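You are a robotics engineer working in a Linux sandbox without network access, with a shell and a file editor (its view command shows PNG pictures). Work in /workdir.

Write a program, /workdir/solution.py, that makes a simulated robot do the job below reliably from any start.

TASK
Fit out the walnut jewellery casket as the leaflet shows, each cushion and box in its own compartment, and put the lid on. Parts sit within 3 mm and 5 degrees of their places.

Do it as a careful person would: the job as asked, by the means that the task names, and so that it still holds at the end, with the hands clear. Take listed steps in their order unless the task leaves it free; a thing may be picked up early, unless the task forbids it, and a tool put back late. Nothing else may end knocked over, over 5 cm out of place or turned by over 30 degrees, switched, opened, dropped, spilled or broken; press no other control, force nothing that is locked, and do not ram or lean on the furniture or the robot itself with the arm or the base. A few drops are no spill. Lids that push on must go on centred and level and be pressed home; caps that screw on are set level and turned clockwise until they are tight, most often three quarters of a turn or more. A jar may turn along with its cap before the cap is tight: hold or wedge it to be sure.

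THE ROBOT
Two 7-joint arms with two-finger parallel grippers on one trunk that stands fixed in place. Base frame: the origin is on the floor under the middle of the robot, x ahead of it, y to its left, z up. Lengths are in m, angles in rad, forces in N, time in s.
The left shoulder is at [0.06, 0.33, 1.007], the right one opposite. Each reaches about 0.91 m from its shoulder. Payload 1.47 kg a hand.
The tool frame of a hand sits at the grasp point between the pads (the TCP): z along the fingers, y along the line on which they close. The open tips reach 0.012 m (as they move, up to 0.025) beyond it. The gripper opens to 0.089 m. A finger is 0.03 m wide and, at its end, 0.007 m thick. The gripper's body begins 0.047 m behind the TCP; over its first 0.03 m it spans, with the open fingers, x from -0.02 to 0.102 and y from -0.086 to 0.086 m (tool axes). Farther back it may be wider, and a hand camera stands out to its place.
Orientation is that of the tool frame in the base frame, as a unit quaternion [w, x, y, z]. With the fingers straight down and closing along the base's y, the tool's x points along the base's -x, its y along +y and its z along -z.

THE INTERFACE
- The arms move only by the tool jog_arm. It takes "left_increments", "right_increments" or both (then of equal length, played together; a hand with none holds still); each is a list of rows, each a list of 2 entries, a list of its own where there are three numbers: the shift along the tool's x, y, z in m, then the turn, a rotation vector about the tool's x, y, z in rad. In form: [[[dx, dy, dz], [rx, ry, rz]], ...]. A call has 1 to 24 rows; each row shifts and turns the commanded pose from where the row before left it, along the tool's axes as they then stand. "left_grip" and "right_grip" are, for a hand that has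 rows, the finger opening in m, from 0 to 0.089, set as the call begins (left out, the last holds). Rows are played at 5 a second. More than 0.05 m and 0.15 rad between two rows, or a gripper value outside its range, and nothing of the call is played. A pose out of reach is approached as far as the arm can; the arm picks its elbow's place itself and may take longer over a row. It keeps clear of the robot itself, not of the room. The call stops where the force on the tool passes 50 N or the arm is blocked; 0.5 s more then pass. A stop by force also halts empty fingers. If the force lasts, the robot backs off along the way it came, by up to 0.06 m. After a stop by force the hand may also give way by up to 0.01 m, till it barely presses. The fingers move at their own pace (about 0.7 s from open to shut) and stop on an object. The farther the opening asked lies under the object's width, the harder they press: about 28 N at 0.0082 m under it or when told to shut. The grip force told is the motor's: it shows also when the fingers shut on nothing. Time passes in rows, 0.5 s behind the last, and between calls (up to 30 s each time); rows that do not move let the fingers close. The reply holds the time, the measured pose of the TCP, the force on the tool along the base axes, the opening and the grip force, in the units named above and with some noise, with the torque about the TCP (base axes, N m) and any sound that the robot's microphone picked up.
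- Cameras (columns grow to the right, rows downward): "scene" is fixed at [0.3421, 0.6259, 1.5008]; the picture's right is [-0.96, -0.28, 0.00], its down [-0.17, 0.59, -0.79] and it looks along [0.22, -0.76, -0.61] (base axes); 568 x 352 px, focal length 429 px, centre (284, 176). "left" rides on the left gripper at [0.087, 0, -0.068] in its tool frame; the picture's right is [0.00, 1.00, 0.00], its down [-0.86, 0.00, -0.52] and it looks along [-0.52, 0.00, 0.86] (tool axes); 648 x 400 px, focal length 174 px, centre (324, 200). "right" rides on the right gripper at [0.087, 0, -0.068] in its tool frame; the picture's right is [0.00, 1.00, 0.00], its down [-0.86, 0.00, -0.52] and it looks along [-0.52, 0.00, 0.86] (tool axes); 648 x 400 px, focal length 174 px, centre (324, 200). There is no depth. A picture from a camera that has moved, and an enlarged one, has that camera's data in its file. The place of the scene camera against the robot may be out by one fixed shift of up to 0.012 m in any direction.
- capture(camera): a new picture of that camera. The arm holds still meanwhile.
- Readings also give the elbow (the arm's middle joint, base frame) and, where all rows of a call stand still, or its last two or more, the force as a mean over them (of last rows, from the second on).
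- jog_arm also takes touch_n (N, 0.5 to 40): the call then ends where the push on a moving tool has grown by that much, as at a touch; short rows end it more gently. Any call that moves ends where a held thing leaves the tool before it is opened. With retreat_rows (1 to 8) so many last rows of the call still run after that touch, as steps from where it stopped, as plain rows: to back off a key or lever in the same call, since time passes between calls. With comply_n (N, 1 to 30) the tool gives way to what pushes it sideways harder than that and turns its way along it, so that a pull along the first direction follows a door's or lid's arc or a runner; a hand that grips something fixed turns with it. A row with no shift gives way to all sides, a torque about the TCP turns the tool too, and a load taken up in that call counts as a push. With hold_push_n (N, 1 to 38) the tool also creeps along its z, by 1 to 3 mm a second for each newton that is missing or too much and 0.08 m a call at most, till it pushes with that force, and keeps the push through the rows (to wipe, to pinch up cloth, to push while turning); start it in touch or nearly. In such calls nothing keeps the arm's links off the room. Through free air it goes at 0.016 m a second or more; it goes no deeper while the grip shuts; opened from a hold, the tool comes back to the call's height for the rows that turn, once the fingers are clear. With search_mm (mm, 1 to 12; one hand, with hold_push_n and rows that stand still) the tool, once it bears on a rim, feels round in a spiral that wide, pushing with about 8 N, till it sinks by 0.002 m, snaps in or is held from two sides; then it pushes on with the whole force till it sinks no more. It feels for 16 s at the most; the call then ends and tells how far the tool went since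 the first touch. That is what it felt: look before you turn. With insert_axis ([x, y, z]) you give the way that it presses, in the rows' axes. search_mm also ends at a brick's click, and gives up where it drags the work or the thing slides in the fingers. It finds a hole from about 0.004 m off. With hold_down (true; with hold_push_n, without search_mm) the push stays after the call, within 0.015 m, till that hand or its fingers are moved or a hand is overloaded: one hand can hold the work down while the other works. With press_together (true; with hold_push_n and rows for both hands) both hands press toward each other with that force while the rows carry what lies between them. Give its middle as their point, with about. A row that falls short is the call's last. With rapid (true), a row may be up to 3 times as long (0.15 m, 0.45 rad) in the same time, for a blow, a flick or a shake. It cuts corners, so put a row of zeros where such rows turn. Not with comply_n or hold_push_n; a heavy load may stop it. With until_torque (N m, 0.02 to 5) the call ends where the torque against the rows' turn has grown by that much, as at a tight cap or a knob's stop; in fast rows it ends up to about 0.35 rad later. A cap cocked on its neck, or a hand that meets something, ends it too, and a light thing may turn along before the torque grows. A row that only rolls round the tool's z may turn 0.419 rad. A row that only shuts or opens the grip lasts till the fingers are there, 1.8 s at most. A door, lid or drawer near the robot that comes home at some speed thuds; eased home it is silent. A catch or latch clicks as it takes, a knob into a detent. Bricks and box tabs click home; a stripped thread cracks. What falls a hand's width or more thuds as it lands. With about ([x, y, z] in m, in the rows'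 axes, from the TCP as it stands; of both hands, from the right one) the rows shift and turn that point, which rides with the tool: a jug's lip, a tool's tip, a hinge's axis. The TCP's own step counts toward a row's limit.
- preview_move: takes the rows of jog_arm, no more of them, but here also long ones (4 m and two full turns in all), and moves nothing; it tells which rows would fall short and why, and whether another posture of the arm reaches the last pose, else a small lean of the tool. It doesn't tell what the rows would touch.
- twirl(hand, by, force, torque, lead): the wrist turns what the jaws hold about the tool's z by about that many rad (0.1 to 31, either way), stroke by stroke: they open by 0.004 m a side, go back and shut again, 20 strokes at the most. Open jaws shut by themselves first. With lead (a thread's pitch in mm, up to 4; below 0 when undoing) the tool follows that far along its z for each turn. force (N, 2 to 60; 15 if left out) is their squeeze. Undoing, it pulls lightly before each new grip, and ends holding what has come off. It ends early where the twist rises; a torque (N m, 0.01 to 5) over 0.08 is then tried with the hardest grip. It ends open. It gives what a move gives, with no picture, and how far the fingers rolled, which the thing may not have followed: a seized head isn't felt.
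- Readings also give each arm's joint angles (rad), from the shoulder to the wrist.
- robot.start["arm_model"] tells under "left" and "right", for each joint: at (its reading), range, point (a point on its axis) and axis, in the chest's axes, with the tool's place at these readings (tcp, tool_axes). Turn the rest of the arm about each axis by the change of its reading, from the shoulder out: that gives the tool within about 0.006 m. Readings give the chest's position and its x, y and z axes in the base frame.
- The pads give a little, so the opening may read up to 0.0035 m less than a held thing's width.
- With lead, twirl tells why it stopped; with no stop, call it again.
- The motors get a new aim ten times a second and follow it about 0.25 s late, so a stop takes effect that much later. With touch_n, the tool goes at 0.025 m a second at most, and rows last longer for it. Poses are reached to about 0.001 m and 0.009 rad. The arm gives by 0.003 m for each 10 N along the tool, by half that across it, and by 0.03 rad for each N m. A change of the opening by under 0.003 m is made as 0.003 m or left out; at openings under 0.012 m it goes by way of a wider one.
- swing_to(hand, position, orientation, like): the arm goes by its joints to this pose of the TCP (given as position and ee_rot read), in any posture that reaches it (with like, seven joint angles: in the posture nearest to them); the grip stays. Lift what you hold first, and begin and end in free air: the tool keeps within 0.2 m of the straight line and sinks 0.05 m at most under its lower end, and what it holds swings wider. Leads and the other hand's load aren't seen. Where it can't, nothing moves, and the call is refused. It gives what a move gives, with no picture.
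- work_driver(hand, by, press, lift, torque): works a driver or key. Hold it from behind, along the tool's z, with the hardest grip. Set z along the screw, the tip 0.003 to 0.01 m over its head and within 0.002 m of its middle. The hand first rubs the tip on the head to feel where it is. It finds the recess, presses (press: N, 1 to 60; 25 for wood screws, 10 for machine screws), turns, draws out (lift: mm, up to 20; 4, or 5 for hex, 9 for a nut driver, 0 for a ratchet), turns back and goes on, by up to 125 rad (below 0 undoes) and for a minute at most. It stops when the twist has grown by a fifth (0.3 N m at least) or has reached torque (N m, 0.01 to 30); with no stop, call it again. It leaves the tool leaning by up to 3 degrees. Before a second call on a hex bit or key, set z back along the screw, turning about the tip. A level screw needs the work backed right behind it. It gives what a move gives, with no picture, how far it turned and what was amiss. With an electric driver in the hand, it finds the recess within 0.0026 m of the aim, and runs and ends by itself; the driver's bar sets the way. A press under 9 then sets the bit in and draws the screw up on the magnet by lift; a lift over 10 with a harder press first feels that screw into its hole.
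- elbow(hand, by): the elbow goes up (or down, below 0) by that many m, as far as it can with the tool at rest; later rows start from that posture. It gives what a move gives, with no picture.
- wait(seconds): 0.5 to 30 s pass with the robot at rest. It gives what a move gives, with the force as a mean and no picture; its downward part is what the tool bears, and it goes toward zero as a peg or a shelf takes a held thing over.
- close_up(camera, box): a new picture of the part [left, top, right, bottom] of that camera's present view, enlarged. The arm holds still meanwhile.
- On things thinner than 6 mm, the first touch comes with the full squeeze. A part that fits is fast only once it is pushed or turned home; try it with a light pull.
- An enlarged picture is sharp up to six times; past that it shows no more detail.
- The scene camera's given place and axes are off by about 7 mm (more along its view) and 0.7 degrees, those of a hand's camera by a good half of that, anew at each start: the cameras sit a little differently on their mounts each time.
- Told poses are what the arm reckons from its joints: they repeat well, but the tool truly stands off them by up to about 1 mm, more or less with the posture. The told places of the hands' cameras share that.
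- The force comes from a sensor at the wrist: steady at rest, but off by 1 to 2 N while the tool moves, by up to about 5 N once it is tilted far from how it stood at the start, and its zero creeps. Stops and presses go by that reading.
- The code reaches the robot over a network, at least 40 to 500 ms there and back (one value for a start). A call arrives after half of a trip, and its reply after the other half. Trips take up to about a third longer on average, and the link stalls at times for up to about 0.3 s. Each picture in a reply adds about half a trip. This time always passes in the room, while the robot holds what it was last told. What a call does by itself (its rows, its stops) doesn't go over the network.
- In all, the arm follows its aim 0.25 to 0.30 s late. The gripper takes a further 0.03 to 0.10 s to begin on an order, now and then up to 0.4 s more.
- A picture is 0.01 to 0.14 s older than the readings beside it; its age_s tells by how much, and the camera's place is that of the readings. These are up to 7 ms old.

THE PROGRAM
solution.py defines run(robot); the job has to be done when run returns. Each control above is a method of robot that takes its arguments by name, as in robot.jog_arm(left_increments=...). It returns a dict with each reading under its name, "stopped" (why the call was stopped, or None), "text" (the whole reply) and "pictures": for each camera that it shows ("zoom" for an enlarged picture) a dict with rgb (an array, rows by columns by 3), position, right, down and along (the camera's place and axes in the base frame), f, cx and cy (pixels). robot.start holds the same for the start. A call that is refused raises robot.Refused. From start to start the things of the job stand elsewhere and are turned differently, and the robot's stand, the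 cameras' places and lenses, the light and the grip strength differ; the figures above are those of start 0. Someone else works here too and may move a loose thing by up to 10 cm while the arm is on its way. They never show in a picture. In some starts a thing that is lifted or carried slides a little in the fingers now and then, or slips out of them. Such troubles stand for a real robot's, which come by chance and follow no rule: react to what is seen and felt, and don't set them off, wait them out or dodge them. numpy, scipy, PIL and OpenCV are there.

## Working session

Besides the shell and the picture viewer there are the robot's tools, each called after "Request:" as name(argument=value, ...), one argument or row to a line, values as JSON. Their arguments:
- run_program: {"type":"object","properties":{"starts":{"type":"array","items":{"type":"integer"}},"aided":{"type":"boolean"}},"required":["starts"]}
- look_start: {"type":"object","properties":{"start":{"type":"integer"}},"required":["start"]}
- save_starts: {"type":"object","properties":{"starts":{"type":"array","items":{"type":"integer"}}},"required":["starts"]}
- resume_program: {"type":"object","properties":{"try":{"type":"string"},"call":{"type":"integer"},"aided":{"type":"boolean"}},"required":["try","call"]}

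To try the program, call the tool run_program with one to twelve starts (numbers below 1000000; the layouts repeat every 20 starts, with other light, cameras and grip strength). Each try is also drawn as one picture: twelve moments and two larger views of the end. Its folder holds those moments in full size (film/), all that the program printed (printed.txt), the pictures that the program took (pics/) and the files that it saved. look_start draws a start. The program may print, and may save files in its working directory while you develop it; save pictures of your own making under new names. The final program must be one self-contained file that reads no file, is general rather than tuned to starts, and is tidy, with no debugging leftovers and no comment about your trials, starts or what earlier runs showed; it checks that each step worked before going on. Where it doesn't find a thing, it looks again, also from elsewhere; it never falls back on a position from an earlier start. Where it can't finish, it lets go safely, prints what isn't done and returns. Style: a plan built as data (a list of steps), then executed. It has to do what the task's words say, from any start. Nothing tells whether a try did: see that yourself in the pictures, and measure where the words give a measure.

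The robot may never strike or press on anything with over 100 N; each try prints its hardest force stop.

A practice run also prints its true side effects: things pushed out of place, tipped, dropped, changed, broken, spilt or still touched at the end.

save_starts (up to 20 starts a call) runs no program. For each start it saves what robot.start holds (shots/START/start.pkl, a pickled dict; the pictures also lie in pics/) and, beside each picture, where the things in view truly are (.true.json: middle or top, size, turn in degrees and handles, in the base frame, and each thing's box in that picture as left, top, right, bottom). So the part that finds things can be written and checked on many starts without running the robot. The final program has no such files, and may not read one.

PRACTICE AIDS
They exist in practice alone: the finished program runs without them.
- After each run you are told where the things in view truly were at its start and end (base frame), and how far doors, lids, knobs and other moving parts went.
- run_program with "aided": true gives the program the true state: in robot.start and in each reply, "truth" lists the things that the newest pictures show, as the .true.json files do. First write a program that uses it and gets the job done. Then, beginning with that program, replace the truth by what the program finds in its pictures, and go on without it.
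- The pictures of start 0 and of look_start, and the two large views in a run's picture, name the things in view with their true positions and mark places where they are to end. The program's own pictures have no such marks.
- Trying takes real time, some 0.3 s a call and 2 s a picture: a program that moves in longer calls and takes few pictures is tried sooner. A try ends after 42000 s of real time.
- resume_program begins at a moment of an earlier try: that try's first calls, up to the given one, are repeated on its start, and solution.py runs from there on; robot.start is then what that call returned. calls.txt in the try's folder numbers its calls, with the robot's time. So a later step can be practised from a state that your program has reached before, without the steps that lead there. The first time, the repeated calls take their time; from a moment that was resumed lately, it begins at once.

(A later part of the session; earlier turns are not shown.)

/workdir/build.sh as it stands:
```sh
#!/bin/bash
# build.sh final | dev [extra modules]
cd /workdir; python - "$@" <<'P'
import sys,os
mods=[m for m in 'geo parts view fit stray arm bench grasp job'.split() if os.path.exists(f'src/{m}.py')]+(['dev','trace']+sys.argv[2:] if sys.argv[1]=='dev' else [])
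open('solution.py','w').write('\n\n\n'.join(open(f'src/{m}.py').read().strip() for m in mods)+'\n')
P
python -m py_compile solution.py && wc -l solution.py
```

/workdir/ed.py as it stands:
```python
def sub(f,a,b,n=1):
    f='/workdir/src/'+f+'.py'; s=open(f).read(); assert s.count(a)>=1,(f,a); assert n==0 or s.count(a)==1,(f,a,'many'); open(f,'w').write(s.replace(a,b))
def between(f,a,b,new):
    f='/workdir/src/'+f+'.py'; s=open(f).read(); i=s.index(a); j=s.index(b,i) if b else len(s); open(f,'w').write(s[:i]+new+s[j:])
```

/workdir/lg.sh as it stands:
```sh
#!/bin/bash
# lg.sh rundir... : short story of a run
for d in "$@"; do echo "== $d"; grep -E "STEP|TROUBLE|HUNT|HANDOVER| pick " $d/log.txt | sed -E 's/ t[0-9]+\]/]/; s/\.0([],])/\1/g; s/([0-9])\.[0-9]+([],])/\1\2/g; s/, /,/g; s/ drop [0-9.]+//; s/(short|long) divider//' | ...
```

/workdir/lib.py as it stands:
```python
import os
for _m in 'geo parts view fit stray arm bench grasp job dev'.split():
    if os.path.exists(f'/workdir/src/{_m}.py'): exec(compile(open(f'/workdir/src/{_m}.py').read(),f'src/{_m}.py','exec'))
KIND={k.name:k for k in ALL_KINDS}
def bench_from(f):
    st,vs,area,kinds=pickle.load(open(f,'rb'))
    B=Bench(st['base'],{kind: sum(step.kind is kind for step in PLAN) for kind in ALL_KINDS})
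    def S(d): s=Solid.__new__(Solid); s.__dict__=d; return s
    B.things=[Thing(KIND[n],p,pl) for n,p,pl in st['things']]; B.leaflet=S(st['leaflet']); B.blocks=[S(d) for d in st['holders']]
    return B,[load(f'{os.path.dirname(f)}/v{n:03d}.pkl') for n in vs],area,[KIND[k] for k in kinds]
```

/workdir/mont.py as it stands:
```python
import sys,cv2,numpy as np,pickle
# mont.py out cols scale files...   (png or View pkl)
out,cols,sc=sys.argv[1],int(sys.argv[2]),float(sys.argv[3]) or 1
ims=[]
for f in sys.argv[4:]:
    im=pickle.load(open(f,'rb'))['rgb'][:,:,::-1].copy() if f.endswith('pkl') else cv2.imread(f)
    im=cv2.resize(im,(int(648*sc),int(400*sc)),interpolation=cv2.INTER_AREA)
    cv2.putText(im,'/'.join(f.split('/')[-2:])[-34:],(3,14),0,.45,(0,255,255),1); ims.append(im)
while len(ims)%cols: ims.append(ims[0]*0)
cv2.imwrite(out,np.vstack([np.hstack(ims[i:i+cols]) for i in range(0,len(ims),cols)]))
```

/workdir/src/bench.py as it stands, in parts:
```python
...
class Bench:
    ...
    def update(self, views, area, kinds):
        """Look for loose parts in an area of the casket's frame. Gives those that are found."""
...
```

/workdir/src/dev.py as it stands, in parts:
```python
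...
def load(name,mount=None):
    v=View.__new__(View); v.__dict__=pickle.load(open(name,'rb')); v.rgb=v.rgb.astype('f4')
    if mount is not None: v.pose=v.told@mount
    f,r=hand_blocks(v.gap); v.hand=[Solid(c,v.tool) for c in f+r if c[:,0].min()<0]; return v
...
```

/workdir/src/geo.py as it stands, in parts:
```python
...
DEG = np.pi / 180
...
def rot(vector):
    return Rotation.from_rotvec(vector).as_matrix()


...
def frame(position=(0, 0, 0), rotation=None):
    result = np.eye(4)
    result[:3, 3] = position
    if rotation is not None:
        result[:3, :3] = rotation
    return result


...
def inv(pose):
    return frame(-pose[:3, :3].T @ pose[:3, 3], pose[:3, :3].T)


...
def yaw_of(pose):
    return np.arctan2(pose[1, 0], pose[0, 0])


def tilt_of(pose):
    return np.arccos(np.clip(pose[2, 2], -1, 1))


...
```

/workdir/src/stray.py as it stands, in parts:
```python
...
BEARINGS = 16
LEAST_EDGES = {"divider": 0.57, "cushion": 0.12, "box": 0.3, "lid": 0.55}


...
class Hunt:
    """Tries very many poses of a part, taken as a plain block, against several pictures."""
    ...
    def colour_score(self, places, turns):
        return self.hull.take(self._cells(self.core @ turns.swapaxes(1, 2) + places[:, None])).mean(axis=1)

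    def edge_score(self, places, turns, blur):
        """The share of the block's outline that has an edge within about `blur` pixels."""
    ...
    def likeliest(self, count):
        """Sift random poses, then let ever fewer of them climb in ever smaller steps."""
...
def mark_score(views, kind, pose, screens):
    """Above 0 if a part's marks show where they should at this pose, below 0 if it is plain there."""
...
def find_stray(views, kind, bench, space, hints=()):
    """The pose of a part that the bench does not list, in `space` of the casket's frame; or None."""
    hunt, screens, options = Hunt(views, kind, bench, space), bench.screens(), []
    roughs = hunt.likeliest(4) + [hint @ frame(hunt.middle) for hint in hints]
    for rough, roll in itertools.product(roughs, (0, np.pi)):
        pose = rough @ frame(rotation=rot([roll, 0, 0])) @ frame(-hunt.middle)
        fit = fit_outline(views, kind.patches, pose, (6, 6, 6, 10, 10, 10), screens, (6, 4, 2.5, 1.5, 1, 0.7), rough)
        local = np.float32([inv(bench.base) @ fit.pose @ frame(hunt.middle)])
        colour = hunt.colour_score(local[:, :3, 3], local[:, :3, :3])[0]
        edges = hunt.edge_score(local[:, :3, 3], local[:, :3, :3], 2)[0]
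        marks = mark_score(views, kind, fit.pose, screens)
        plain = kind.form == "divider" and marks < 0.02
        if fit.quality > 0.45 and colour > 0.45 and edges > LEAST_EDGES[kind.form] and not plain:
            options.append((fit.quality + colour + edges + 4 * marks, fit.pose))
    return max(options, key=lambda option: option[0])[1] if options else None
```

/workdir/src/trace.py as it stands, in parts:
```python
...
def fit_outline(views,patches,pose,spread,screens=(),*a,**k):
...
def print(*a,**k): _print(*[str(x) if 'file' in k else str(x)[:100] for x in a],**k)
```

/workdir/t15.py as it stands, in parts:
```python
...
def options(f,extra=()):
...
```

View /workdir/v/a.png

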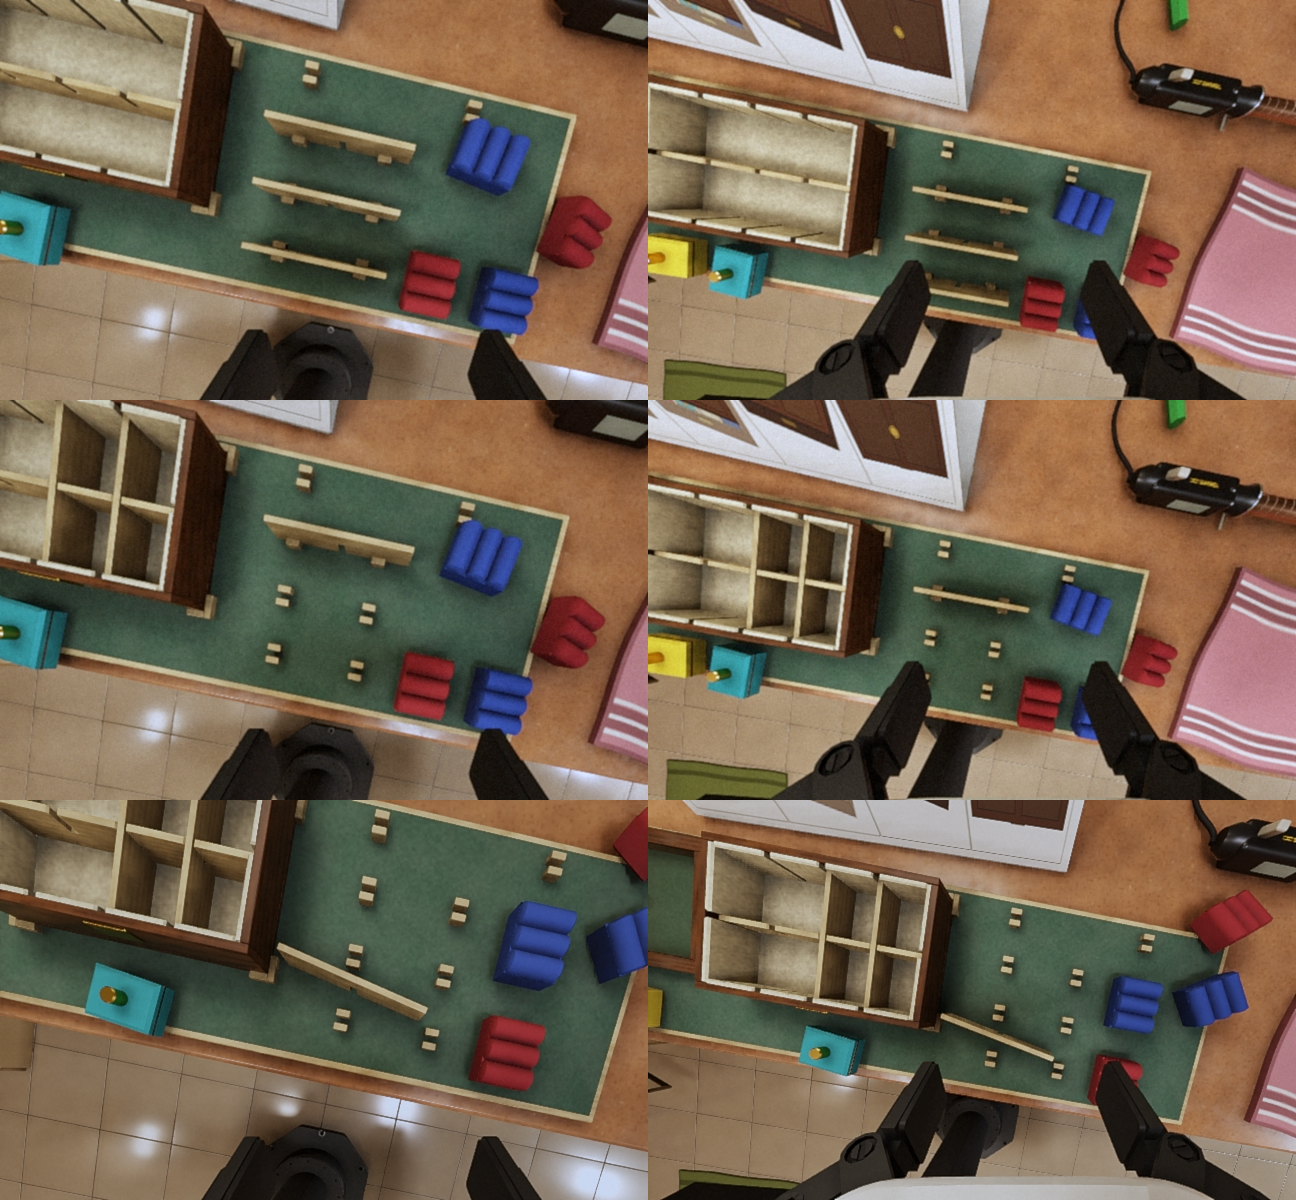

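```bash
cd /workdir && export OMP_NUM_THREADS=1 OPENBLAS_NUM_THREADS=1; cat > t19.py <<'P'
from lib import *
import sys,glob
k=int(sys.argv[1]); fs=sorted(f for f in glob.glob('runs/*/hunt*.pkl') if int(f[5:8])>=18)
res={}
for f in fs[k::2]:
    try: B,views,sp,(kind,)=bench_from(f)
    except Exception as e: print(f,e); continue
    if kind.form!='divider': continue
    space,hints=sp if isinstance(sp,tuple) else (sp,())
    hunt, screens, out = Hunt(views, kind, B, space), B.screens(), []
    roughs = hunt.likeliest(4) + [hint @ frame(hunt.middle) for hint in hints]
    for rough, roll in itertools.product(roughs, (0, np.pi)):
        pose = rough @ frame(rotation=rot([roll, 0, 0])) @ frame(-hunt.middle)
        fit = fit_outline(views, kind.patches, pose, (6, 6, 6, 10, 10, 10), screens, (6, 4, 2.5, 1.5, 1, 0.7), rough)
        local = np.float32([inv(B.base) @ fit.pose @ frame(hunt.middle)])
        out.append((local[0],fit.quality,hunt.colour_score(local[:, :3, 3], local[:, :3, :3])[0],hunt.edge_score(local[:, :3, 3], local[:, :3, :3], 2)[0],mark_score(views, kind, fit.pose, screens),fit.seen,fit.pose))
    res[f]=(kind.name,out); pickle.dump(res,open(f'/tmp/opt{k}.pkl','wb'))
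print(len(res))
P
ls runs/*/hunt*.pkl | wc -l; (python t19.py 0 & python t19.py 1; wait)
```

```text
401
Still running in the background as job /tmp/bash_jobs.1000/f0960ab89feb (pid 7553).
```

```bash
cd /workdir && export OMP_NUM_THREADS=1; cat > t20.py <<'P'
from lib import *
res={}
for k in (0,1): res.update(pickle.load(open(f'/tmp/opt{k}.pkl','rb')))
print(len(res))
def s(o): return f"{np.round(o[0][:3,3]*1e3).astype(int).tolist()} y{yaw_of(o[0])/DEG:.0f} t{tilt_of(o[0])/DEG:.0f} q{o[1]:.2f} c{o[2]:.2f} e{o[3]:.2f} m{o[4]:.2f} s{o[5]:.2f} ={sum(o[1:4]):.2f}" if o is not None else None
score=lambda o:o[1]+o[2]+o[3]+4*o[4]
for f in sorted(res):
    name,out=res[f]
    ok=[o for o in out if o[1]>.45 and o[2]>.45 and o[3]>.57]
    old=max([o for o in ok if o[4]>=.02],key=score,default=None)
    new=max(ok,key=score,default=None)
    if new is not old: print(f[5:-4].replace('_start',' ').replace('/hunt',' '),name[0],'OLD',s(old),'NEW',s(new))
print('weak accepted')
for f in sorted(res):
    name,out=res[f]
    old=max([o for o in out if o[1]>.45 and o[2]>.45 and o[3]>.57 and o[4]>=.02],key=score,default=None)
    if old is not None and sum(old[1:4])<2.2: print(f[5:-4].replace('_start',' ').replace('/hunt',' '),name[0],s(old))
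P
python t20.py
```

```text
222
018 130 203 s OLD None NEW [-3, -7, 24] y-125 t178 q0.71 c0.88 e0.65 m0.00 s0.86 =2.24
019 130 137 s OLD None NEW [-136, -283, 12] y90 t6 q0.51 c0.92 e0.68 m-0.05 s1.00 =2.11
019 142 051 s OLD None NEW [12, -220, 14] y-90 t1 q0.92 c0.96 e0.78 m0.02 s1.00 =2.66
022 154 083 s OLD None NEW [59, 25, 27] y90 t173 q0.48 c0.84 e0.68 m-0.04 s0.79 =2.00
024 156 133 s OLD None NEW [-5, 49, 40] y4 t19 q0.77 c0.78 e0.74 m0.00 s0.98 =2.29
024 156 137 s OLD [0, 49, 38] y-176 t19 q0.62 c0.92 e0.67 m0.03 s0.90 =2.22 NEW [-5, 49, 40] y4 t19 q0.85 c0.86 e0.75 m0.00 s0.99 =2.45
024 156 141 s OLD None NEW [-5, 49, 40] y4 t19 q0.81 c0.79 e0.75 m0.00 s0.99 =2.36
026 218 081 s OLD None NEW [13, -225, 15] y-90 t1 q0.95 c0.97 e0.80 m0.01 s1.00 =2.71
026 218 087 s OLD None NEW [15, -227, 15] y90 t6 q0.68 c0.98 e0.68 m-0.03 s1.00 =2.33
026 219 055 s OLD None NEW [-67, -185, 15] y-101 t0 q0.84 c0.92 e0.86 m-0.00 s1.00 =2.62
026 219 063 s OLD None NEW [-68, -185, 15] y-101 t0 q0.76 c0.96 e0.83 m-0.05 s1.00 =2.55
026 219 069 s OLD None NEW [54, 34, 48] y90 t9 q0.52 c0.88 e0.59 m-0.07 s1.00 =1.98
weak accepted
018 130 169 s [-72, -104, 46] y145 t64 q0.59 c0.95 e0.63 m0.17 s0.95 =2.17
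019 141 077 s [-4, -57, 43] y-145 t97 q0.52 c0.98 e0.69 m0.35 s1.00 =2.19
021 148 031 l [64, -256, 21] y90 t1 q0.54 c0.97 e0.69 m0.35 s1.00 =2.20
022 153 075 s [0, -77, 22] y-0 t109 q0.55 c0.95 e0.60 m0.17 s0.81 =2.10
022 154 077 s [15, -69, 54] y-170 t145 q0.52 c0.95 e0.58 m0.13 s1.00 =2.06
023 156 057 s [26, -4, 48] y5 t12 q0.60 c0.95 e0.59 m0.34 s0.98 =2.14
023 156 103 s [38, -147, 3] y10 t80 q0.47 c0.91 e0.77 m0.35 s1.00 =2.15
024 156 087 s [29, -155, 3] y7 t84 q0.55 c0.85 e0.77 m0.35 s1.00 =2.17
026 218 039 s [58, -3, 30] y-89 t9 q0.47 c0.84 e0.67 m0.22 s0.98 =1.97
```

```bash
cd /workdir && export OMP_NUM_THREADS=1; cat > t21.py <<'P'
from lib import *
res={}
for k in (0,1): res.update(pickle.load(open(f'/tmp/opt{k}.pkl','rb')))
def s(o): return f"{np.round(o[0][:3,3]*1e3).astype(int).tolist()} y{yaw_of(o[0])/DEG:.0f} t{tilt_of(o[0])/DEG:.0f} q{o[1]:.2f} c{o[2]:.2f} e{o[3]:.2f} m{o[4]:.2f}" if o is not None else None
sc=lambda w:(lambda o:o[1]+o[2]+o[3]+w*o[4])
def same(a,b): return (a is None)==(b is None) and (a is None or np.linalg.norm(a[0][:3,3]-b[0][:3,3])<.002 and a[0][:3,2]@b[0][:3,2]>.99)
lows=[]
for f in sorted(res):
    name,out=res[f]
    good=lambda o:o[1]>.45 and o[2]>.45 and o[3]>.57
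    old=max([o for o in out if good(o) and o[4]>=.02],key=sc(4),default=None)
    for w in (2,):
        new=max([o for o in out if good(o) and sc(2)(o)>2.2],key=sc(w),default=None)
        if not same(old,new): print(w,f[5:-4].replace('_start',' ').replace('/hunt',' '),name[0],'OLD',s(old),'NEW',s(new))
    if new is not None: lows.append(round(float(sc(2)(new)),2))
print(sorted(lows)[:14])
P
python t21.py; W=110 ./lg.sh runs/018_start130 | grep -B3 -A3 "HUNT 203"
```

```text
2 018 130 203 s OLD None NEW [-3, -7, 24] y-125 t178 q0.71 c0.88 e0.65 m0.00
2 018 134 099 s OLD [-40, -205, 14] y84 t4 q0.66 c0.95 e0.72 m0.14 NEW [-41, -205, 24] y-96 t0 q0.91 c0.98 e0.84 m0.04
2 019 142 051 s OLD None NEW [12, -220, 14] y-90 t1 q0.92 c0.96 e0.78 m0.02
2 019 142 165 s OLD [-70, -150, 14] y0 t1 q0.90 c0.95 e0.76 m0.11 NEW [12, -220, 14] y90 t1 q0.97 c0.97 e0.77 m0.06
2 021 148 031 l OLD [64, -256, 21] y90 t1 q0.54 c0.97 e0.69 m0.35 NEW [64, -256, 13] y-90 t1 q0.57 c0.96 e0.75 m0.31
2 023 156 057 s OLD [26, -4, 48] y5 t12 q0.60 c0.95 e0.59 m0.34 NEW [26, -3, 55] y5 t7 q0.88 c0.96 e0.77 m0.16
2 024 156 133 s OLD None NEW [-5, 49, 40] y4 t19 q0.77 c0.78 e0.74 m0.00
2 024 156 137 s OLD [0, 49, 38] y-176 t19 q0.62 c0.92 e0.67 m0.03 NEW [-5, 49, 40] y4 t19 q0.85 c0.86 e0.75 m0.00
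2 024 156 141 s OLD None NEW [-5, 49, 40] y4 t19 q0.81 c0.79 e0.75 m0.00
2 026 218 039 s OLD [58, -3, 30] y-89 t9 q0.47 c0.84 e0.67 m0.22 NEW [13, -220, 15] y-90 t1 q0.95 c0.97 e0.80 m-0.01
2 026 218 081 s OLD None NEW [13, -225, 15] y90 t1 q0.95 c0.98 e0.80 m0.00
2 026 218 087 s OLD None NEW [15, -227, 15] y90 t6 q0.68 c0.98 e0.68 m-0.03
2 026 219 055 s OLD None NEW [-67, -185, 15] y-101 t0 q0.84 c0.92 e0.86 m-0.00
2 026 219 063 s OLD None NEW [-68, -185, 15] y79 t0 q0.76 c0.96 e0.83 m-0.05
[2.24, 2.28, 2.29, 2.31, 2.36, 2.45, 2.45, 2.45, 2.52, 2.59, 2.61, 2.61, 2.63, 2.63]
[c579]  pick [-66,-170,7,-17,-4,-13] left at [-27,0,42] head 0 lean 10 w 0.005 0.019
[c670] TROUBLE the  does not show in the fingers
[c674] TROUBLE the left arm fell short of its aim
[c687]  HUNT 203  None
[c697]  HUNT 207  ([-123,-27,2],'yaw',-126,'tilt',87)
[c697]  pick [-135,-18,1,-47,92,-97] right at [22,-23,15] head 180 lean 0 w 0.03 0.044
[c700] TROUBLE the  is not where it was
```

```bash
cd /workdir && python - <<'P'
from ed import *
sub('stray','''        marks = mark_score(views, kind, fit.pose, screens)
        plain = kind.form == "divider" and marks < 0.02
        if fit.quality > 0.45 and colour > 0.45 and edges > LEAST_EDGES[kind.form] and not plain:
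            options.append((fit.quality + colour + edges + 4 * marks, fit.pose))
''','''        score = fit.quality + colour + edges + mark_weight * mark_score(views, kind, fit.pose, screens)
        if fit.quality > 0.45 and colour > 0.45 and edges > least_edges and score > least_score:
            options.append((score, fit.pose))
''')
sub('stray','''    roughs = hunt.likeliest(4)''','''    mark_weight, least_edges, least_score = STRAY_TESTS[kind.form]
    roughs = hunt.likeliest(4)''')
sub('stray','''LEAST_EDGES = {"divider": 0.57, "cushion": 0.12, "box": 0.3, "lid": 0.55}
''','''
# The weight of a part's marks, its least edge score and its least whole score.
# A divider needs the most, as the lining and the board's trim look much like one.
STRAY_TESTS = {"divider": (2, 0.57, 2.25), "cushion": (4, 0.12, 0), "box": (4, 0.3, 0), "lid": (4, 0.55, 0)}
''')
P
./build.sh dev
```

```text
2092 solution.py
```

Request:
run_program(
  starts=[221,222,226,228,235,238,239,232],
)

```text
start 221: the program ran to its end; ended at 778 s after 489 calls; force stops 0; side effects: none; picture: runs/027_start221/film.png
truly, at the start (base frame, m): long divider middle [0.699, -0.208, 0.839], turned -89.0 degrees; short divider middle [0.646, -0.174, 0.839], turned -89.0 degrees; short divider middle [0.591, -0.176, 0.839], turned -89.0 degrees; short divider middle [0.536, -0.177, 0.839], turned -89.0 degrees; ring cushion middle [0.538, -0.282, 0.839], turned -89.0 degrees; ring cushion middle [0.656, -0.365, 0.839], turned -43.0 degrees; ring cushion middle [0.628, -0.28, 0.839], turned -89.0 degrees; ring cushion middle [0.571, -0.398, 0.836], turned 11.0 degrees; enamel earring box middle [0.514, 0.362, 0.839], turned -156.0 degrees; enamel earring box middle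 [0.507, 0.258, 0.839], turned 56.0 degrees; enamel earring box middle [0.517, 0.143, 0.839], turned 1.0 degrees; glazed casket lid middle [0.632, 0.3, 0.842], turned -89.0 degrees; walnut jewellery casket middle [0.627, 0.045, 0.846], turned -89.0 degrees; casket work board middle [0.603, 0.015, 0.822], turned -89.0 degrees
truly, at the end (base frame, m): long divider middle [0.627, 0.046, 0.845], turned -89.0 degrees; short divider middle [0.629, -0.004, 0.845], turned -179.0 degrees; short divider middle [0.627, 0.096, 0.845], turned -179.0 degrees; short divider middle [0.628, 0.046, 0.845], turned -179.0 degrees; ring cushion middle [0.594, 0.12, 0.845], turned -89.0 degrees; ring cushion middle [0.656, 0.121, 0.845], turned -89.0 degrees; ring cushion middle [0.598, -0.03, 0.845], turned -89.0 degrees; ring cushion middle [0.66, -0.028, 0.845], turned 91.0 degrees; enamel earring box middle [0.658, 0.071, 0.845], turned 91.0 degrees; enamel earring box middle [0.659, 0.022, 0.845], turned -89.0 degrees; enamel earring box middle [0.596, 0.07, 0.845], turned -89.0 degrees; glazed casket lid middle [0.628, 0.045, 0.88], turned -89.0 degrees; rose face cloth middle [0.624, -0.603, 0.815], its own corners [[0.738, -0.736, 0.815], [0.758, -0.498, 0.815], [0.517, -0.476, 0.815], [0.498, -0.714, 0.815]], 100% lying open
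truly, parts that move: wide middle drawer slides from 0 (shut) to 240 (open) mm: 0 at the start, 0 to 0 on the way, 0 at the end; curling wand switch turns from 0 (shut) to 50 (open) degrees: -0 at the start, -0 to -0 on the way, -0 at the end; roller drawer slides from 0 (shut) to 240 (open) mm: 0 at the start, 0 to 0 on the way, 0 at the end
lid, on the rim: the left arm was stopped: stopped in row 4 (left hand): the held thing left the too
The casket is fitted out and its lid is on.

start 222: the program ran to its end; ended at 737 s after 467 calls; force stops 0; side effects: none; picture: runs/027_start222/film.png
truly, at the start (base frame, m): long divider middle [0.716, -0.212, 0.85], turned -86.0 degrees; short divider middle [0.662, -0.18, 0.85], turned -86.0 degrees; short divider middle [0.607, -0.184, 0.85], turned -86.0 degrees; short divider middle [0.552, -0.187, 0.85], turned -86.0 degrees; ring cushion middle [0.521, 0.027, 0.85], turned -12.0 degrees; ring cushion middle [0.653, -0.358, 0.85], turned -86.0 degrees; ring cushion middle [0.619, -0.293, 0.85], turned -12.0 degrees; ring cushion middle [0.586, -0.406, 0.847], turned 96.0 degrees; enamel earring box middle [0.496, 0.362, 0.851], turned -99.0 degrees; enamel earring box middle [0.514, 0.267, 0.851], turned 125.0 degrees; enamel earring box middle [0.522, 0.132, 0.851], turned 4.0 degrees; glazed casket lid middle [0.63, 0.294, 0.853], turned -86.0 degrees; walnut jewellery casket middle [0.635, 0.038, 0.857], turned -86.0 degrees; casket work board middle [0.613, 0.007, 0.834], turned -86.0 degrees
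truly, at the end (base frame, m): long divider middle [0.636, 0.039, 0.856], turned -86.0 degrees; short divider middle [0.639, -0.011, 0.856], turned -177.0 degrees; short divider middle [0.633, 0.088, 0.856], turned -176.0 degrees; short divider middle [0.636, 0.038, 0.856], turned -177.0 degrees; ring cushion middle [0.662, 0.116, 0.856], turned -85.0 degrees; ring cushion middle [0.599, 0.111, 0.856], turned -87.0 degrees; ring cushion middle [0.61, -0.039, 0.856], turned -86.0 degrees; ring cushion middle [0.672, -0.034, 0.856], turned 93.0 degrees; enamel earring box middle [0.665, 0.064, 0.857], turned 93.0 degrees; enamel earring box middle [0.669, 0.015, 0.857], turned 94.0 degrees; enamel earring box middle [0.603, 0.062, 0.857], turned -86.0 degrees; glazed casket lid middle [0.636, 0.038, 0.891], turned -86.0 degrees
truly, parts that move: wide middle drawer slides from 0 (shut) to 240 (open) mm: 0 at the start, 0 to 0 on the way, 0 at the end; roller drawer slides from 0 (shut) to 240 (open) mm: 0 at the start, 0 to 0 on the way, 0 at the end; curling wand switch turns from 0 (shut) to 50 (open) degrees: -0 at the start, -0 to -0 on the way, -0 at the end
The casket is fitted out and its lid is on.

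start 226: the program ran to its end; ended at 890 s after 457 calls; force stops 0; side effects: none; picture: runs/027_start226/film.png
truly, at the start (base frame, m): long divider middle [0.716, -0.125, 0.846], turned -85.0 degrees; short divider middle [0.661, -0.095, 0.846], turned -85.0 degrees; short divider middle [0.607, -0.1, 0.846], turned -85.0 degrees; short divider middle [0.552, -0.105, 0.846], turned -85.0 degrees; ring cushion middle [0.561, -0.21, 0.846], turned -85.0 degrees; ring cushion middle [0.733, -0.297, 0.846], turned 110.0 degrees; ring cushion middle [0.768, -0.179, 0.84], turned -178.0 degrees; ring cushion middle [0.645, -0.28, 0.846], turned -165.0 degrees; enamel earring box middle [0.483, 0.493, 0.843], turned -78.0 degrees; enamel earring box middle [0.503, 0.307, 0.847], turned 5.0 degrees; enamel earring box middle [0.512, 0.213, 0.847], turned 5.0 degrees; glazed casket lid middle [0.616, 0.378, 0.849], turned -85.0 degrees; walnut jewellery casket middle [0.628, 0.123, 0.853], turned -85.0 degrees; casket work board middle [0.606, 0.091, 0.83], turned -85.0 degrees
truly, at the end (base frame, m): long divider middle [0.629, 0.123, 0.852], turned -85.0 degrees; short divider middle [0.624, 0.173, 0.852], turned -175.0 degrees; short divider middle [0.634, 0.073, 0.852], turned -175.0 degrees; short divider middle [0.629, 0.123, 0.852], turned -175.0 degrees; ring cushion middle [0.652, 0.2, 0.852], turned -85.0 degrees; ring cushion middle [0.591, 0.195, 0.852], turned 95.0 degrees; ring cushion middle [0.604, 0.044, 0.852], turned -85.0 degrees; ring cushion middle [0.667, 0.051, 0.852], turned -85.0 degrees; enamel earring box middle [0.658, 0.15, 0.853], turned -85.0 degrees; enamel earring box middle [0.662, 0.1, 0.853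], turned -85.0 degrees; enamel earring box middle [0.596, 0.145, 0.853], turned -85.0 degrees; glazed casket lid middle [0.629, 0.122, 0.887], turned -85.0 degrees; rose face cloth middle [0.669, -0.525, 0.822], its own corners [[0.791, -0.649, 0.822], [0.795, -0.41, 0.822], [0.554, -0.404, 0.822], [0.55, -0.643, 0.822]], 100% lying open
truly, parts that move: wide middle drawer slides from 0 (shut) to 240 (open) mm: 0 at the start, 0 to 0 on the way, 0 at the end; roller drawer slides from 0 (shut) to 240 (open) mm: 0 at the start, 0 to 0 on the way, 0 at the end; wax heat dial turns from 0 (shut) to 140 (open) degrees: 0 at the start, 0 to 0 on the way, 0 at the end; curling wand switch turns from 0 (shut) to 50 (open) degrees: -0 at the start, -0 to -0 on the way, -0 at the end
lid, on the rim: the left arm was stopped: stopped in row 4 (left hand): the held thing left the too
The casket is fitted out and its lid is on.

start 228: the program ran to its end; ended at 744 s after 433 calls; force stops 0; side effects: none; picture: runs/027_start228/film.png
truly, at the start (base frame, m): long divider middle [0.7, -0.127, 0.845], turned -86.0 degrees; short divider middle [0.645, -0.096, 0.845], turned -86.0 degrees; short divider middle [0.591, -0.1, 0.845], turned -86.0 degrees; short divider middle [0.536, -0.103, 0.845], turned -86.0 degrees; ring cushion middle [0.543, -0.208, 0.845], turned -86.0 degrees; ring cushion middle [0.745, -0.297, 0.843], turned 61.0 degrees; ring cushion middle [0.633, -0.202, 0.845], turned -86.0 degrees; ring cushion middle [0.532, -0.321, 0.843], turned 42.0 degrees; enamel earring box middle [0.483, 0.473, 0.846], turned 100.0 degrees; enamel earring box middle [0.482, 0.346, 0.846], turned 75.0 degrees; enamel earring box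 middle [0.503, 0.215, 0.846], turned 4.0 degrees; glazed casket lid middle [0.61, 0.378, 0.848], turned -86.0 degrees; walnut jewellery casket middle [0.617, 0.123, 0.852], turned -86.0 degrees; casket work board middle [0.595, 0.091, 0.829], turned -86.0 degrees; wide middle drawer middle [0.594, 0.287, 0.715], slid to 0.0 (shut 0.0, open 0.24)
truly, at the end (base frame, m): long divider middle [0.618, 0.123, 0.851], turned -86.0 degrees; short divider middle [0.615, 0.172, 0.851], turned 4.0 degrees; short divider middle [0.621, 0.072, 0.851], turned -177.0 degrees; ring cushion middle [0.643, 0.199, 0.851], turned -86.0 degrees; ring cushion middle [0.581, 0.196, 0.851], turned 94.0 degrees; ring cushion middle [0.591, 0.046, 0.851], turned -86.0 degrees; ring cushion middle [0.653, 0.049, 0.851], turned 93.0 degrees; enamel earring box middle [0.648, 0.149, 0.852], turned 94.0 degrees; enamel earring box middle [0.65, 0.099, 0.852], turned 94.0 degrees; enamel earring box middle [0.585, 0.145, 0.852], turned -86.0 degrees; glazed casket lid middle [0.618, 0.122, 0.886], turned -86.0 degrees; rose face cloth middle [0.643, -0.525, 0.821], its own corners [[0.763, -0.653, 0.821], [0.772, -0.414, 0.821], [0.53, -0.402, 0.821], [0.521, -0.641, 0.821]], 100% lying open
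truly, parts that move: wide middle drawer slides from 0 (shut) to 240 (open) mm: 0 at the start, 0 to 0 on the way, 0 at the end; roller drawer slides from 0 (shut) to 240 (open) mm: 0 at the start, 0 to 0 on the way, 0 at the end; curling wand switch turns from 0 (shut) to 50 (open) degrees: -0 at the start, -0 to -0 on the way, -0 at the end
The casket is fitted out and its lid is on.

start 235: the program ran to its end; ended at 699 s after 438 calls; force stops 0; side effects: none; picture: runs/027_start235/film.png
truly, at the start (base frame, m): long divider middle [0.692, -0.154, 0.845], turned -85.0 degrees; short divider middle [0.637, -0.123, 0.845], turned -85.0 degrees; short divider middle [0.582, -0.128, 0.845], turned -85.0 degrees; short divider middle [0.528, -0.132, 0.845], turned -85.0 degrees; ring cushion middle [0.554, -0.247, 0.845], turned 93.0 degrees; ring cushion middle [0.691, -0.342, 0.841], turned -100.0 degrees; ring cushion middle [0.626, -0.229, 0.845], turned -85.0 degrees; ring cushion middle [0.542, -0.333, 0.845], turned 10.0 degrees; enamel earring box middle [0.476, 0.376, 0.846], turned 5.0 degrees; enamel earring box middle [0.464, 0.29, 0.846], turned 28.0 degrees; enamel earring box middle [0.491, 0.186, 0.846], turned 5.0 degrees; glazed casket lid middle [0.596, 0.35, 0.848], turned -85.0 degrees; walnut jewellery casket middle [0.606, 0.095, 0.852], turned -85.0 degrees; casket work board middle [0.584, 0.063, 0.829], turned -85.0 degrees; wide middle drawer middle [0.581, 0.259, 0.715], slid to 0.0 (shut 0.0, open 0.24)
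truly, at the end (base frame, m): long divider middle [0.606, 0.096, 0.851], turned -85.0 degrees; short divider middle [0.607, 0.096, 0.851], turned -175.0 degrees; short divider middle [0.602, 0.146, 0.851], turned -175.0 degrees; short divider middle [0.611, 0.046, 0.851], turned -175.0 degrees; ring cushion middle [0.568, 0.168, 0.851], turned 93.0 degrees; ring cushion middle [0.631, 0.173, 0.851], turned -86.0 degrees; ring cushion middle [0.581, 0.018, 0.851], turned -86.0 degrees; ring cushion middle [0.643, 0.023, 0.851], turned 94.0 degrees; enamel earring box middle [0.636, 0.123, 0.852], turned -86.0 degrees; enamel earring box middle [0.64, 0.073, 0.852], turned -85.0 degrees; enamel earring box middle [0.572, 0.118, 0.852], turned -85.0 degrees; glazed casket lid middle [0.606, 0.095, 0.886], turned -85.0 degrees; rose face cloth middle [0.64, -0.553, 0.821], its own corners [[0.762, -0.679, 0.821], [0.768, -0.44, 0.821], [0.526, -0.431, 0.821], [0.52, -0.67, 0.821]], 100% lying open
truly, parts that move: wide middle drawer slides from 0 (shut) to 240 (open) mm: 0 at the start, 0 to 0 on the way, 0 at the end; roller drawer slides from 0 (shut) to 240 (open) mm: 0 at the start, 0 to 0 on the way, 0 at the end; curling wand switch turns from 0 (shut) to 50 (open) degrees: -0 at the start, -0 to -0 on the way, -0 at the end
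The casket is fitted out and its lid is on.

start 238: the program ran to its end; ended at 922 s after 503 calls; force stops 0; side effects: none; picture: runs/027_start238/film.png
truly, at the start (base frame, m): long divider middle [0.691, -0.173, 0.848], turned -96.0 degrees; short divider middle [0.643, -0.132, 0.848], turned -96.0 degrees; short divider middle [0.588, -0.126, 0.848], turned -96.0 degrees; short divider middle [0.534, -0.12, 0.848], turned -96.0 degrees; ring cushion middle [0.522, -0.225, 0.848], turned -96.0 degrees; ring cushion middle [0.586, -0.356, 0.843], turned -105.0 degrees; ring cushion middle [0.641, -0.263, 0.848], turned -15.0 degrees; ring cushion middle [0.515, -0.296, 0.848], turned -96.0 degrees; enamel earring box middle [0.572, 0.428, 0.849], turned 172.0 degrees; enamel earring box middle [0.547, 0.223, 0.849], turned 175.0 degrees; enamel earring box middle [0.533, 0.146, 0.849], turned 78.0 degrees; glazed casket lid middle [0.691, 0.34, 0.851], turned -96.0 degrees; walnut jewellery casket middle [0.653, 0.088, 0.855], turned -96.0 degrees; casket work board middle [0.626, 0.061, 0.832], turned -96.0 degrees; roller drawer middle [0.606, -0.246, 0.7], slid to 0.0 (shut 0.0, open 0.24)
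truly, at the end (base frame, m): long divider middle [0.654, 0.088, 0.854], turned -96.0 degrees; short divider middle [0.649, 0.038, 0.854], turned 173.0 degrees; short divider middle [0.66, 0.137, 0.854], turned -6.0 degrees; short divider middle [0.654, 0.088, 0.854], turned 174.0 degrees; ring cushion middle [0.693, 0.158, 0.854], turned -96.0 degrees; ring cushion middle [0.63, 0.166, 0.854], turned 84.0 degrees; ring cushion middle [0.677, 0.009, 0.854], turned -96.0 degrees; ring cushion middle [0.614, 0.016, 0.854], turned -95.0 degrees; enamel earring box middle [0.689, 0.11, 0.855], turned 84.0 degrees; enamel earring box middle [0.682, 0.058, 0.855], turned 84.0 degrees; enamel earring box middle [0.625, 0.116, 0.855], turned 84.0 degrees; glazed casket lid middle [0.654, 0.087, 0.889], turned -96.0 degrees; rose face cloth middle [0.566, -0.555, 0.824], its own corners [[0.661, -0.701, 0.824], [0.712, -0.468, 0.824], [0.476, -0.414, 0.824], [0.426, -0.648, 0.824]], 100% lying open
truly, parts that move: roller drawer slides from 0 (shut) to 240 (open) mm: 0 at the start, 0 to 0 on the way, 0 at the end; wide middle drawer slides from 0 (shut) to 240 (open) mm: 0 at the start, 0 to 0 on the way, 0 at the end; curling wand switch turns from 0 (shut) to 50 (open) degrees: -0 at the start, -0 to -0 on the way, -0 at the end
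long divider, lengthwise: the long divider is not where it was
long divider, lengthwise: the right arm was stopped: stopped in row 5 (right hand): the held thing l
The casket is fitted out and its lid is on.

start 239: the program ran to its end; ended at 791 s after 432 calls; force stops 0; side effects: none; picture: runs/027_start239/film.png
truly, at the start (base frame, m): long divider middle [0.671, -0.251, 0.837], turned -96.0 degrees; short divider middle [0.623, -0.211, 0.837], turned -96.0 degrees; short divider middle [0.568, -0.206, 0.837], turned -96.0 degrees; short divider middle [0.514, -0.2, 0.837], turned -96.0 degrees; ring cushion middle [0.503, -0.305, 0.837], turned -96.0 degrees; ring cushion middle [0.692, -0.411, 0.834], turned -146.0 degrees; ring cushion middle [0.593, -0.314, 0.837], turned -96.0 degrees; ring cushion middle [0.606, -0.399, 0.837], turned 27.0 degrees; enamel earring box middle [0.557, 0.396, 0.836], turned -30.0 degrees; enamel earring box middle [0.548, 0.258, 0.838], turned -9.0 degrees; enamel earring box middle [0.513, 0.023, 0.838], turned 167.0 degrees; glazed casket lid middle [0.667, 0.262, 0.84], turned -96.0 degrees; walnut jewellery casket middle [0.631, 0.009, 0.844], turned -96.0 degrees; casket work board middle [0.604, -0.018, 0.821], turned -96.0 degrees
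truly, at the end (base frame, m): long divider middle [0.631, 0.009, 0.843], turned -96.0 degrees; short divider middle [0.626, -0.041, 0.843], turned 174.0 degrees; short divider middle [0.637, 0.059, 0.843], turned 174.0 degrees; short divider middle [0.632, 0.009, 0.843], turned 174.0 degrees; ring cushion middle [0.608, 0.087, 0.843], turned -96.0 degrees; ring cushion middle [0.67, 0.081, 0.843], turned -96.0 degrees; ring cushion middle [0.593, -0.062, 0.843], turned -96.0 degrees; ring cushion middle [0.654, -0.069, 0.843], turned 84.0 degrees; enamel earring box middle [0.666, 0.032, 0.844], turned -96.0 degrees; enamel earring box middle [0.66, -0.02, 0.844], turned -96.0 degrees; enamel earring box middle [0.603, 0.037, 0.844], turned 84.0 degrees; glazed casket lid middle [0.632, 0.008, 0.878], turned -96.0 degrees; rose face cloth middle [0.55, -0.634, 0.813], its own corners [[0.646, -0.78, 0.813], [0.695, -0.546, 0.813], [0.459, -0.494, 0.813], [0.41, -0.729, 0.813]], 100% lying open
truly, parts that move: wide middle drawer slides from 0 (shut) to 240 (open) mm: 0 at the start, 0 to 0 on the way, 0 at the end; curling wand switch turns from 0 (shut) to 50 (open) degrees: -0 at the start, -0 to -0 on the way, -0 at the end; roller drawer slides from 0 (shut) to 240 (open) mm: 0 at the start, 0 to 0 on the way, 0 at the end; lavender oil bottle pump slides from 0 (shut) to 14 (open) mm: -0 at the start, -0 to -0 on the way, -0 at the end
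red cushion, back left: the red cushion is not where it was
The casket is fitted out and its lid is on.

start 232: the program ran to its end; ended at 923 s after 454 calls; force stops 0; side effects: none; picture: runs/027_start232/film.png
truly, at the start (base frame, m): long divider middle [0.76, -0.186, 0.84], turned -91.0 degrees; short divider middle [0.708, -0.15, 0.84], turned -91.0 degrees; short divider middle [0.653, -0.149, 0.84], turned -91.0 degrees; short divider middle [0.598, -0.147, 0.84], turned -91.0 degrees; ring cushion middle [0.596, -0.252, 0.84], turned -91.0 degrees; ring cushion middle [0.668, -0.368, 0.837], turned 24.0 degrees; ring cushion middle [0.686, -0.254, 0.84], turned -91.0 degrees; ring cushion middle [0.594, -0.324, 0.84], turned -91.0 degrees; enamel earring box middle [0.592, 0.412, 0.84], turned -61.0 degrees; enamel earring box middle [0.597, 0.268, 0.84], turned -1.0 degrees; enamel earring box middle [0.595, 0.173, 0.84], turned -1.0 degrees; glazed casket lid middle [0.716, 0.325, 0.843], turned -91.0 degrees
truly, at the end (base frame, m): long divider middle [0.699, 0.071, 0.846], turned -91.0 degrees; short divider middle [0.7, 0.071, 0.846], turned 179.0 degrees; short divider middle [0.701, 0.121, 0.846], turned 179.0 degrees; short divider middle [0.699, 0.021, 0.846], turned 179.0 degrees; ring cushion middle [0.671, 0.146, 0.846], turned -91.0 degrees; ring cushion middle [0.733, 0.145, 0.846], turned 89.0 degrees; ring cushion middle [0.729, -0.005, 0.846], turned -91.0 degrees; ring cushion middle [0.666, -0.004, 0.846], turned -91.0 degrees; enamel earring box middle [0.732, 0.095, 0.846], turned -91.0 degrees; enamel earring box middle [0.73, 0.045, 0.846], turned 89.0 degrees; enamel earring box middle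 [0.67, 0.096, 0.846], turned -92.0 degrees; glazed casket lid middle [0.701, 0.07, 0.881], turned -91.0 degrees
truly, parts that move: wide middle drawer slides from 0 (shut) to 240 (open) mm: 0 at the start, 0 to 0 on the way, 0 at the end; curling wand switch turns from 0 (shut) to 50 (open) degrees: -0 at the start, -0 to -0 on the way, -0 at the end; roller drawer slides from 0 (shut) to 240 (open) mm: 0 at the start, 0 to 0 on the way, 0 at the end
The casket is fitted out and its lid is on.
```

```bash
cd /workdir && for s in 221 226; do awk '/STEP lid/,0' runs/027_start$s/log.txt | grep -E "pick|stop|HUNT|lies|feel" | cut -c1-170; echo; done; ./lg.sh runs/027_start238 | head -10; grep -E "STEP|lies" runs/027_start228/log.txt | head -8 | cut -c1-100; n=$(awk '/STEP lid/{exit} /fit \[/{l=$0} END{print l}' runs/027_start228/log.txt); echo $n
```

```text
[c419 t660]  pick lid[10, 255, 0, 0, 0, 0] left at [0.0, 0.0, 44.0] head 0 lean 0 w 0.022 0.036 drop 0.0
[c424 t668]   feel False left [-0.04, 0.18, 0.41] F [0.3, -0.3, 0.9] T [0.04, 0.04, -0.03]
[c427 t672]  picked gap 0.022 27.1 F [0.5, 0.0, 0.6]
[c429 t676]    stop left stopped in row 4 (left hand): the held thing left the tool; the commanded pose is now the measured one [] F [0.4, -0.3, 0.5] gap 0.0136
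[c429 t676] TROUBLE the left arm was stopped: stopped in row 4 (left hand): the held thing left the tool; the commanded pose is now the measured one
[c442 t695]  HUNT 147 lid ([10.0, 255.0, 6.0], 'yaw', 0, 'tilt', 0)
[c454 t719]  HUNT 153 lid ([10.0, 255.0, 6.0], 'yaw', 0, 'tilt', 0)
[c454 t719]  pick lid[10, 255, 0, 0, 0, 0] left at [0.0, 0.0, 44.0] head 0 lean 0 w 0.022 0.036 drop 0.0
[c459 t733]   feel False left [-0.08, -0.02, 0.26] F [0.6, 0.0, 0.4] T [-0.02, 0.07, -0.03]
[c462 t736]  picked gap 0.022 27.4 F [0.3, 0.4, 0.6]
[c481 t761]   feel False left [0.47, 0.37, -2.26] F [2.0, -0.6, 3.3] T [0.0, 0.12, -0.04] part [0.48, -0.35, -0.24, -0.0, 0.01, 0.02]
[c485 t770]    stop left stopped in row 16 (left hand): the force on the tool changed by as much as was asked; the commanded pose now lies on the row's line, as far along
[c485 t770]   feel True left [0.63, -0.29, -30.65] F [0.7, 0.4, 1.3] T [-0.05, 0.13, -0.01]
[c487 t771]   lies [0.83, -0.07, 0.6, 0.03, 0.12, -0.06]

[c397 t763]  pick lid[10, 255, 0, 0, 0, 0] left at [0.0, 0.0, 44.0] head 0 lean 0 w 0.022 0.036 drop 0.0
[c402 t773]   feel False left [0.46, 0.27, -0.25] F [0.0, -0.1, 0.2] T [0.03, 0.01, -0.01]
[c405 t777]  picked gap 0.0221 27.5 F [0.0, 0.4, 0.3]
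[c407 t781]    stop left stopped in row 4 (left hand): the held thing left the tool; the commanded pose is now the measured one [] F [0.1, -0.1, 0.3] gap 0.0131
[c407 t781] TROUBLE the left arm was stopped: stopped in row 4 (left hand): the held thing left the tool; the commanded pose is now the measured one
[c418 t798]  HUNT 139 lid ([9.0, 254.0, 7.0], 'yaw', 0, 'tilt', 0)
[c431 t830]  HUNT 145 lid ([9.0, 254.0, 7.0], 'yaw', 0, 'tilt', 0)
[c431 t830]  pick lid[9, 254, 0, 0, 0, 0] left at [0.0, 0.0, 44.0] head 0 lean 0 w 0.022 0.036 drop 0.0
[c437 t850]   feel False left [-0.73, 0.15, 0.18] F [0.2, -0.3, 0.2] T [0.05, 0.04, -0.01]
[c440 t854]  picked gap 0.0221 27.7 F [0.6, -0.5, 0.1]
[c449 t871]   feel False left [0.41, 0.11, -2.75] F [-0.9, 0.3, 3.2] T [0.12, -0.02, -0.15] part [0.47, -0.08, 0.25, 0.05, -0.06, 0.23]
[c453 t880]    stop left stopped in row 16 (left hand): the force on the tool changed by as much as was asked; the commanded pose now lies on the row's line, as far along
[c453 t880]   feel True left [0.3, -0.08, -29.93] F [0.3, -0.1, 0.6] T [0.02, 0.07, 0.0]
[c455 t882]   lies [0.79, -0.55, 0.22, -0.0, 0.03, 0.15]

== runs/027_start238
[c55] STEP ,lengthwise
[c59]  pick [66,-255,0,0,0,90] right at [-27,0,42] head 0 lean 10 w 0.005 0.019
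[c61] TROUBLE the  is not where it was
[c66]  pick [67,-255,-1,0,0,90] right at [-27,0,42] head 0 lean 10 w 0.005 0.019
[c77] TROUBLE the right arm was stopped: stopped in row 5 (right hand): the held thing left the tool; the commanded pose is n
[c90]  HUNT 28  ([67,-255,14],'yaw',90,'tilt',1)
[c104]  HUNT 34  ([67,-255,14],'yaw',90,'tilt',2)
[c104]  pick [67,-255,-1,-1,-1,90] right at [-27,0,42] head 0 lean 10 w 0.005 0.019
[c135] STEP ,right slots
[c56 t125] STEP long divider, lengthwise
[c86 t179]   lies [0.09, 0.06, 0.16, 0.3, 0.31, -0.12]
[c86 t179] STEP short divider, right slots
[c114 t225]   lies [0.0, 1.02, -0.03, 1.07, -0.03, 0.08]
[c114 t225] STEP short divider, middle slots
[c142 t270]   lies [0.0, 0.98, -0.03, 1.16, 0.0, 0.09]
[c142 t270] STEP short divider, left slots
[c174 t333]   lies [0.03, -0.01, -0.03, -0.14, 0.04, -0.06]
[c398 t685] fit [135, 136] q0.76 s0.62 [0.86, -0.61, 0.29, 0.65, 0.03, -0.16]
```

```bash
cd /workdir && awk '/^\[c55 /,/^\[c77 /' runs/027_start238/log.txt | grep -vE " q " | cut -c1-170; python mont.py v/a.png 2 1 runs/027_start238/f023.jpg runs/027_start238/f026.jpg runs/027_start228/f136.jpg runs/027_start228/f135.jpg
```

```text
[c55 t121]  scan [19, 20] 4s red cushion[-18, -446, -6, 1, -29, 169] red cushion[-95, -325, 0, 0, 0, 0] blue cushion[-95, -398, -1, 0, 0, 0] blue cushion[27, -351, 0, 0, 
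[c55 t121] STEP long divider, lengthwise
[c59 t131]  scan [21, 22] 1s blue cushion[26, -350, 0, 0, 0, 81] long divider[66, -255, 0, 0, 0, 90]
[c59 t131]  pick long divider[66, -255, 0, 0, 0, 90] right at [-27.0, 0.0, 42.0] head 0 lean 10 w 0.005 0.019 drop 0.0
[c61 t137]     fit [23]  q0.53 s1.00 [0.29, 0.16, 0.27, -0.09, -0.17, 0.02]
[c61 t137] TROUBLE the long divider is not where it was
[c66 t146]  scan [24, 25] 1s blue cushion[26, -350, 0, 0, 0, 81] long divider[67, -255, -1, 0, 0, 90]
[c66 t146]  pick long divider[67, -255, -1, 0, 0, 90] right at [-27.0, 0.0, 42.0] head 0 lean 10 w 0.005 0.019 drop 0.0
[c68 t152]     fit [26]  q0.90 s1.00 [-0.02, 0.09, -0.02, -0.08, 0.01, 0.03]
[c71 t157]   feel False left [0.73, 1.26, -0.4] F [0.2, -0.1, -0.4] T [0.02, 0.03, 0.03]
[c72 t157]     fit [27]  q0.88 s0.92 [0.89, 0.31, 0.34, -0.11, -0.21, -0.02]
[c74 t161]  picked gap 0.0048 26.3 F [0.7, 0.1, -0.1]
[c77 t168]    stop right stopped in row 5 (right hand): the held thing left the tool; the commanded pose is now the measured one [] F [-0.4, 0.4, -0.2] gap 0.0
```

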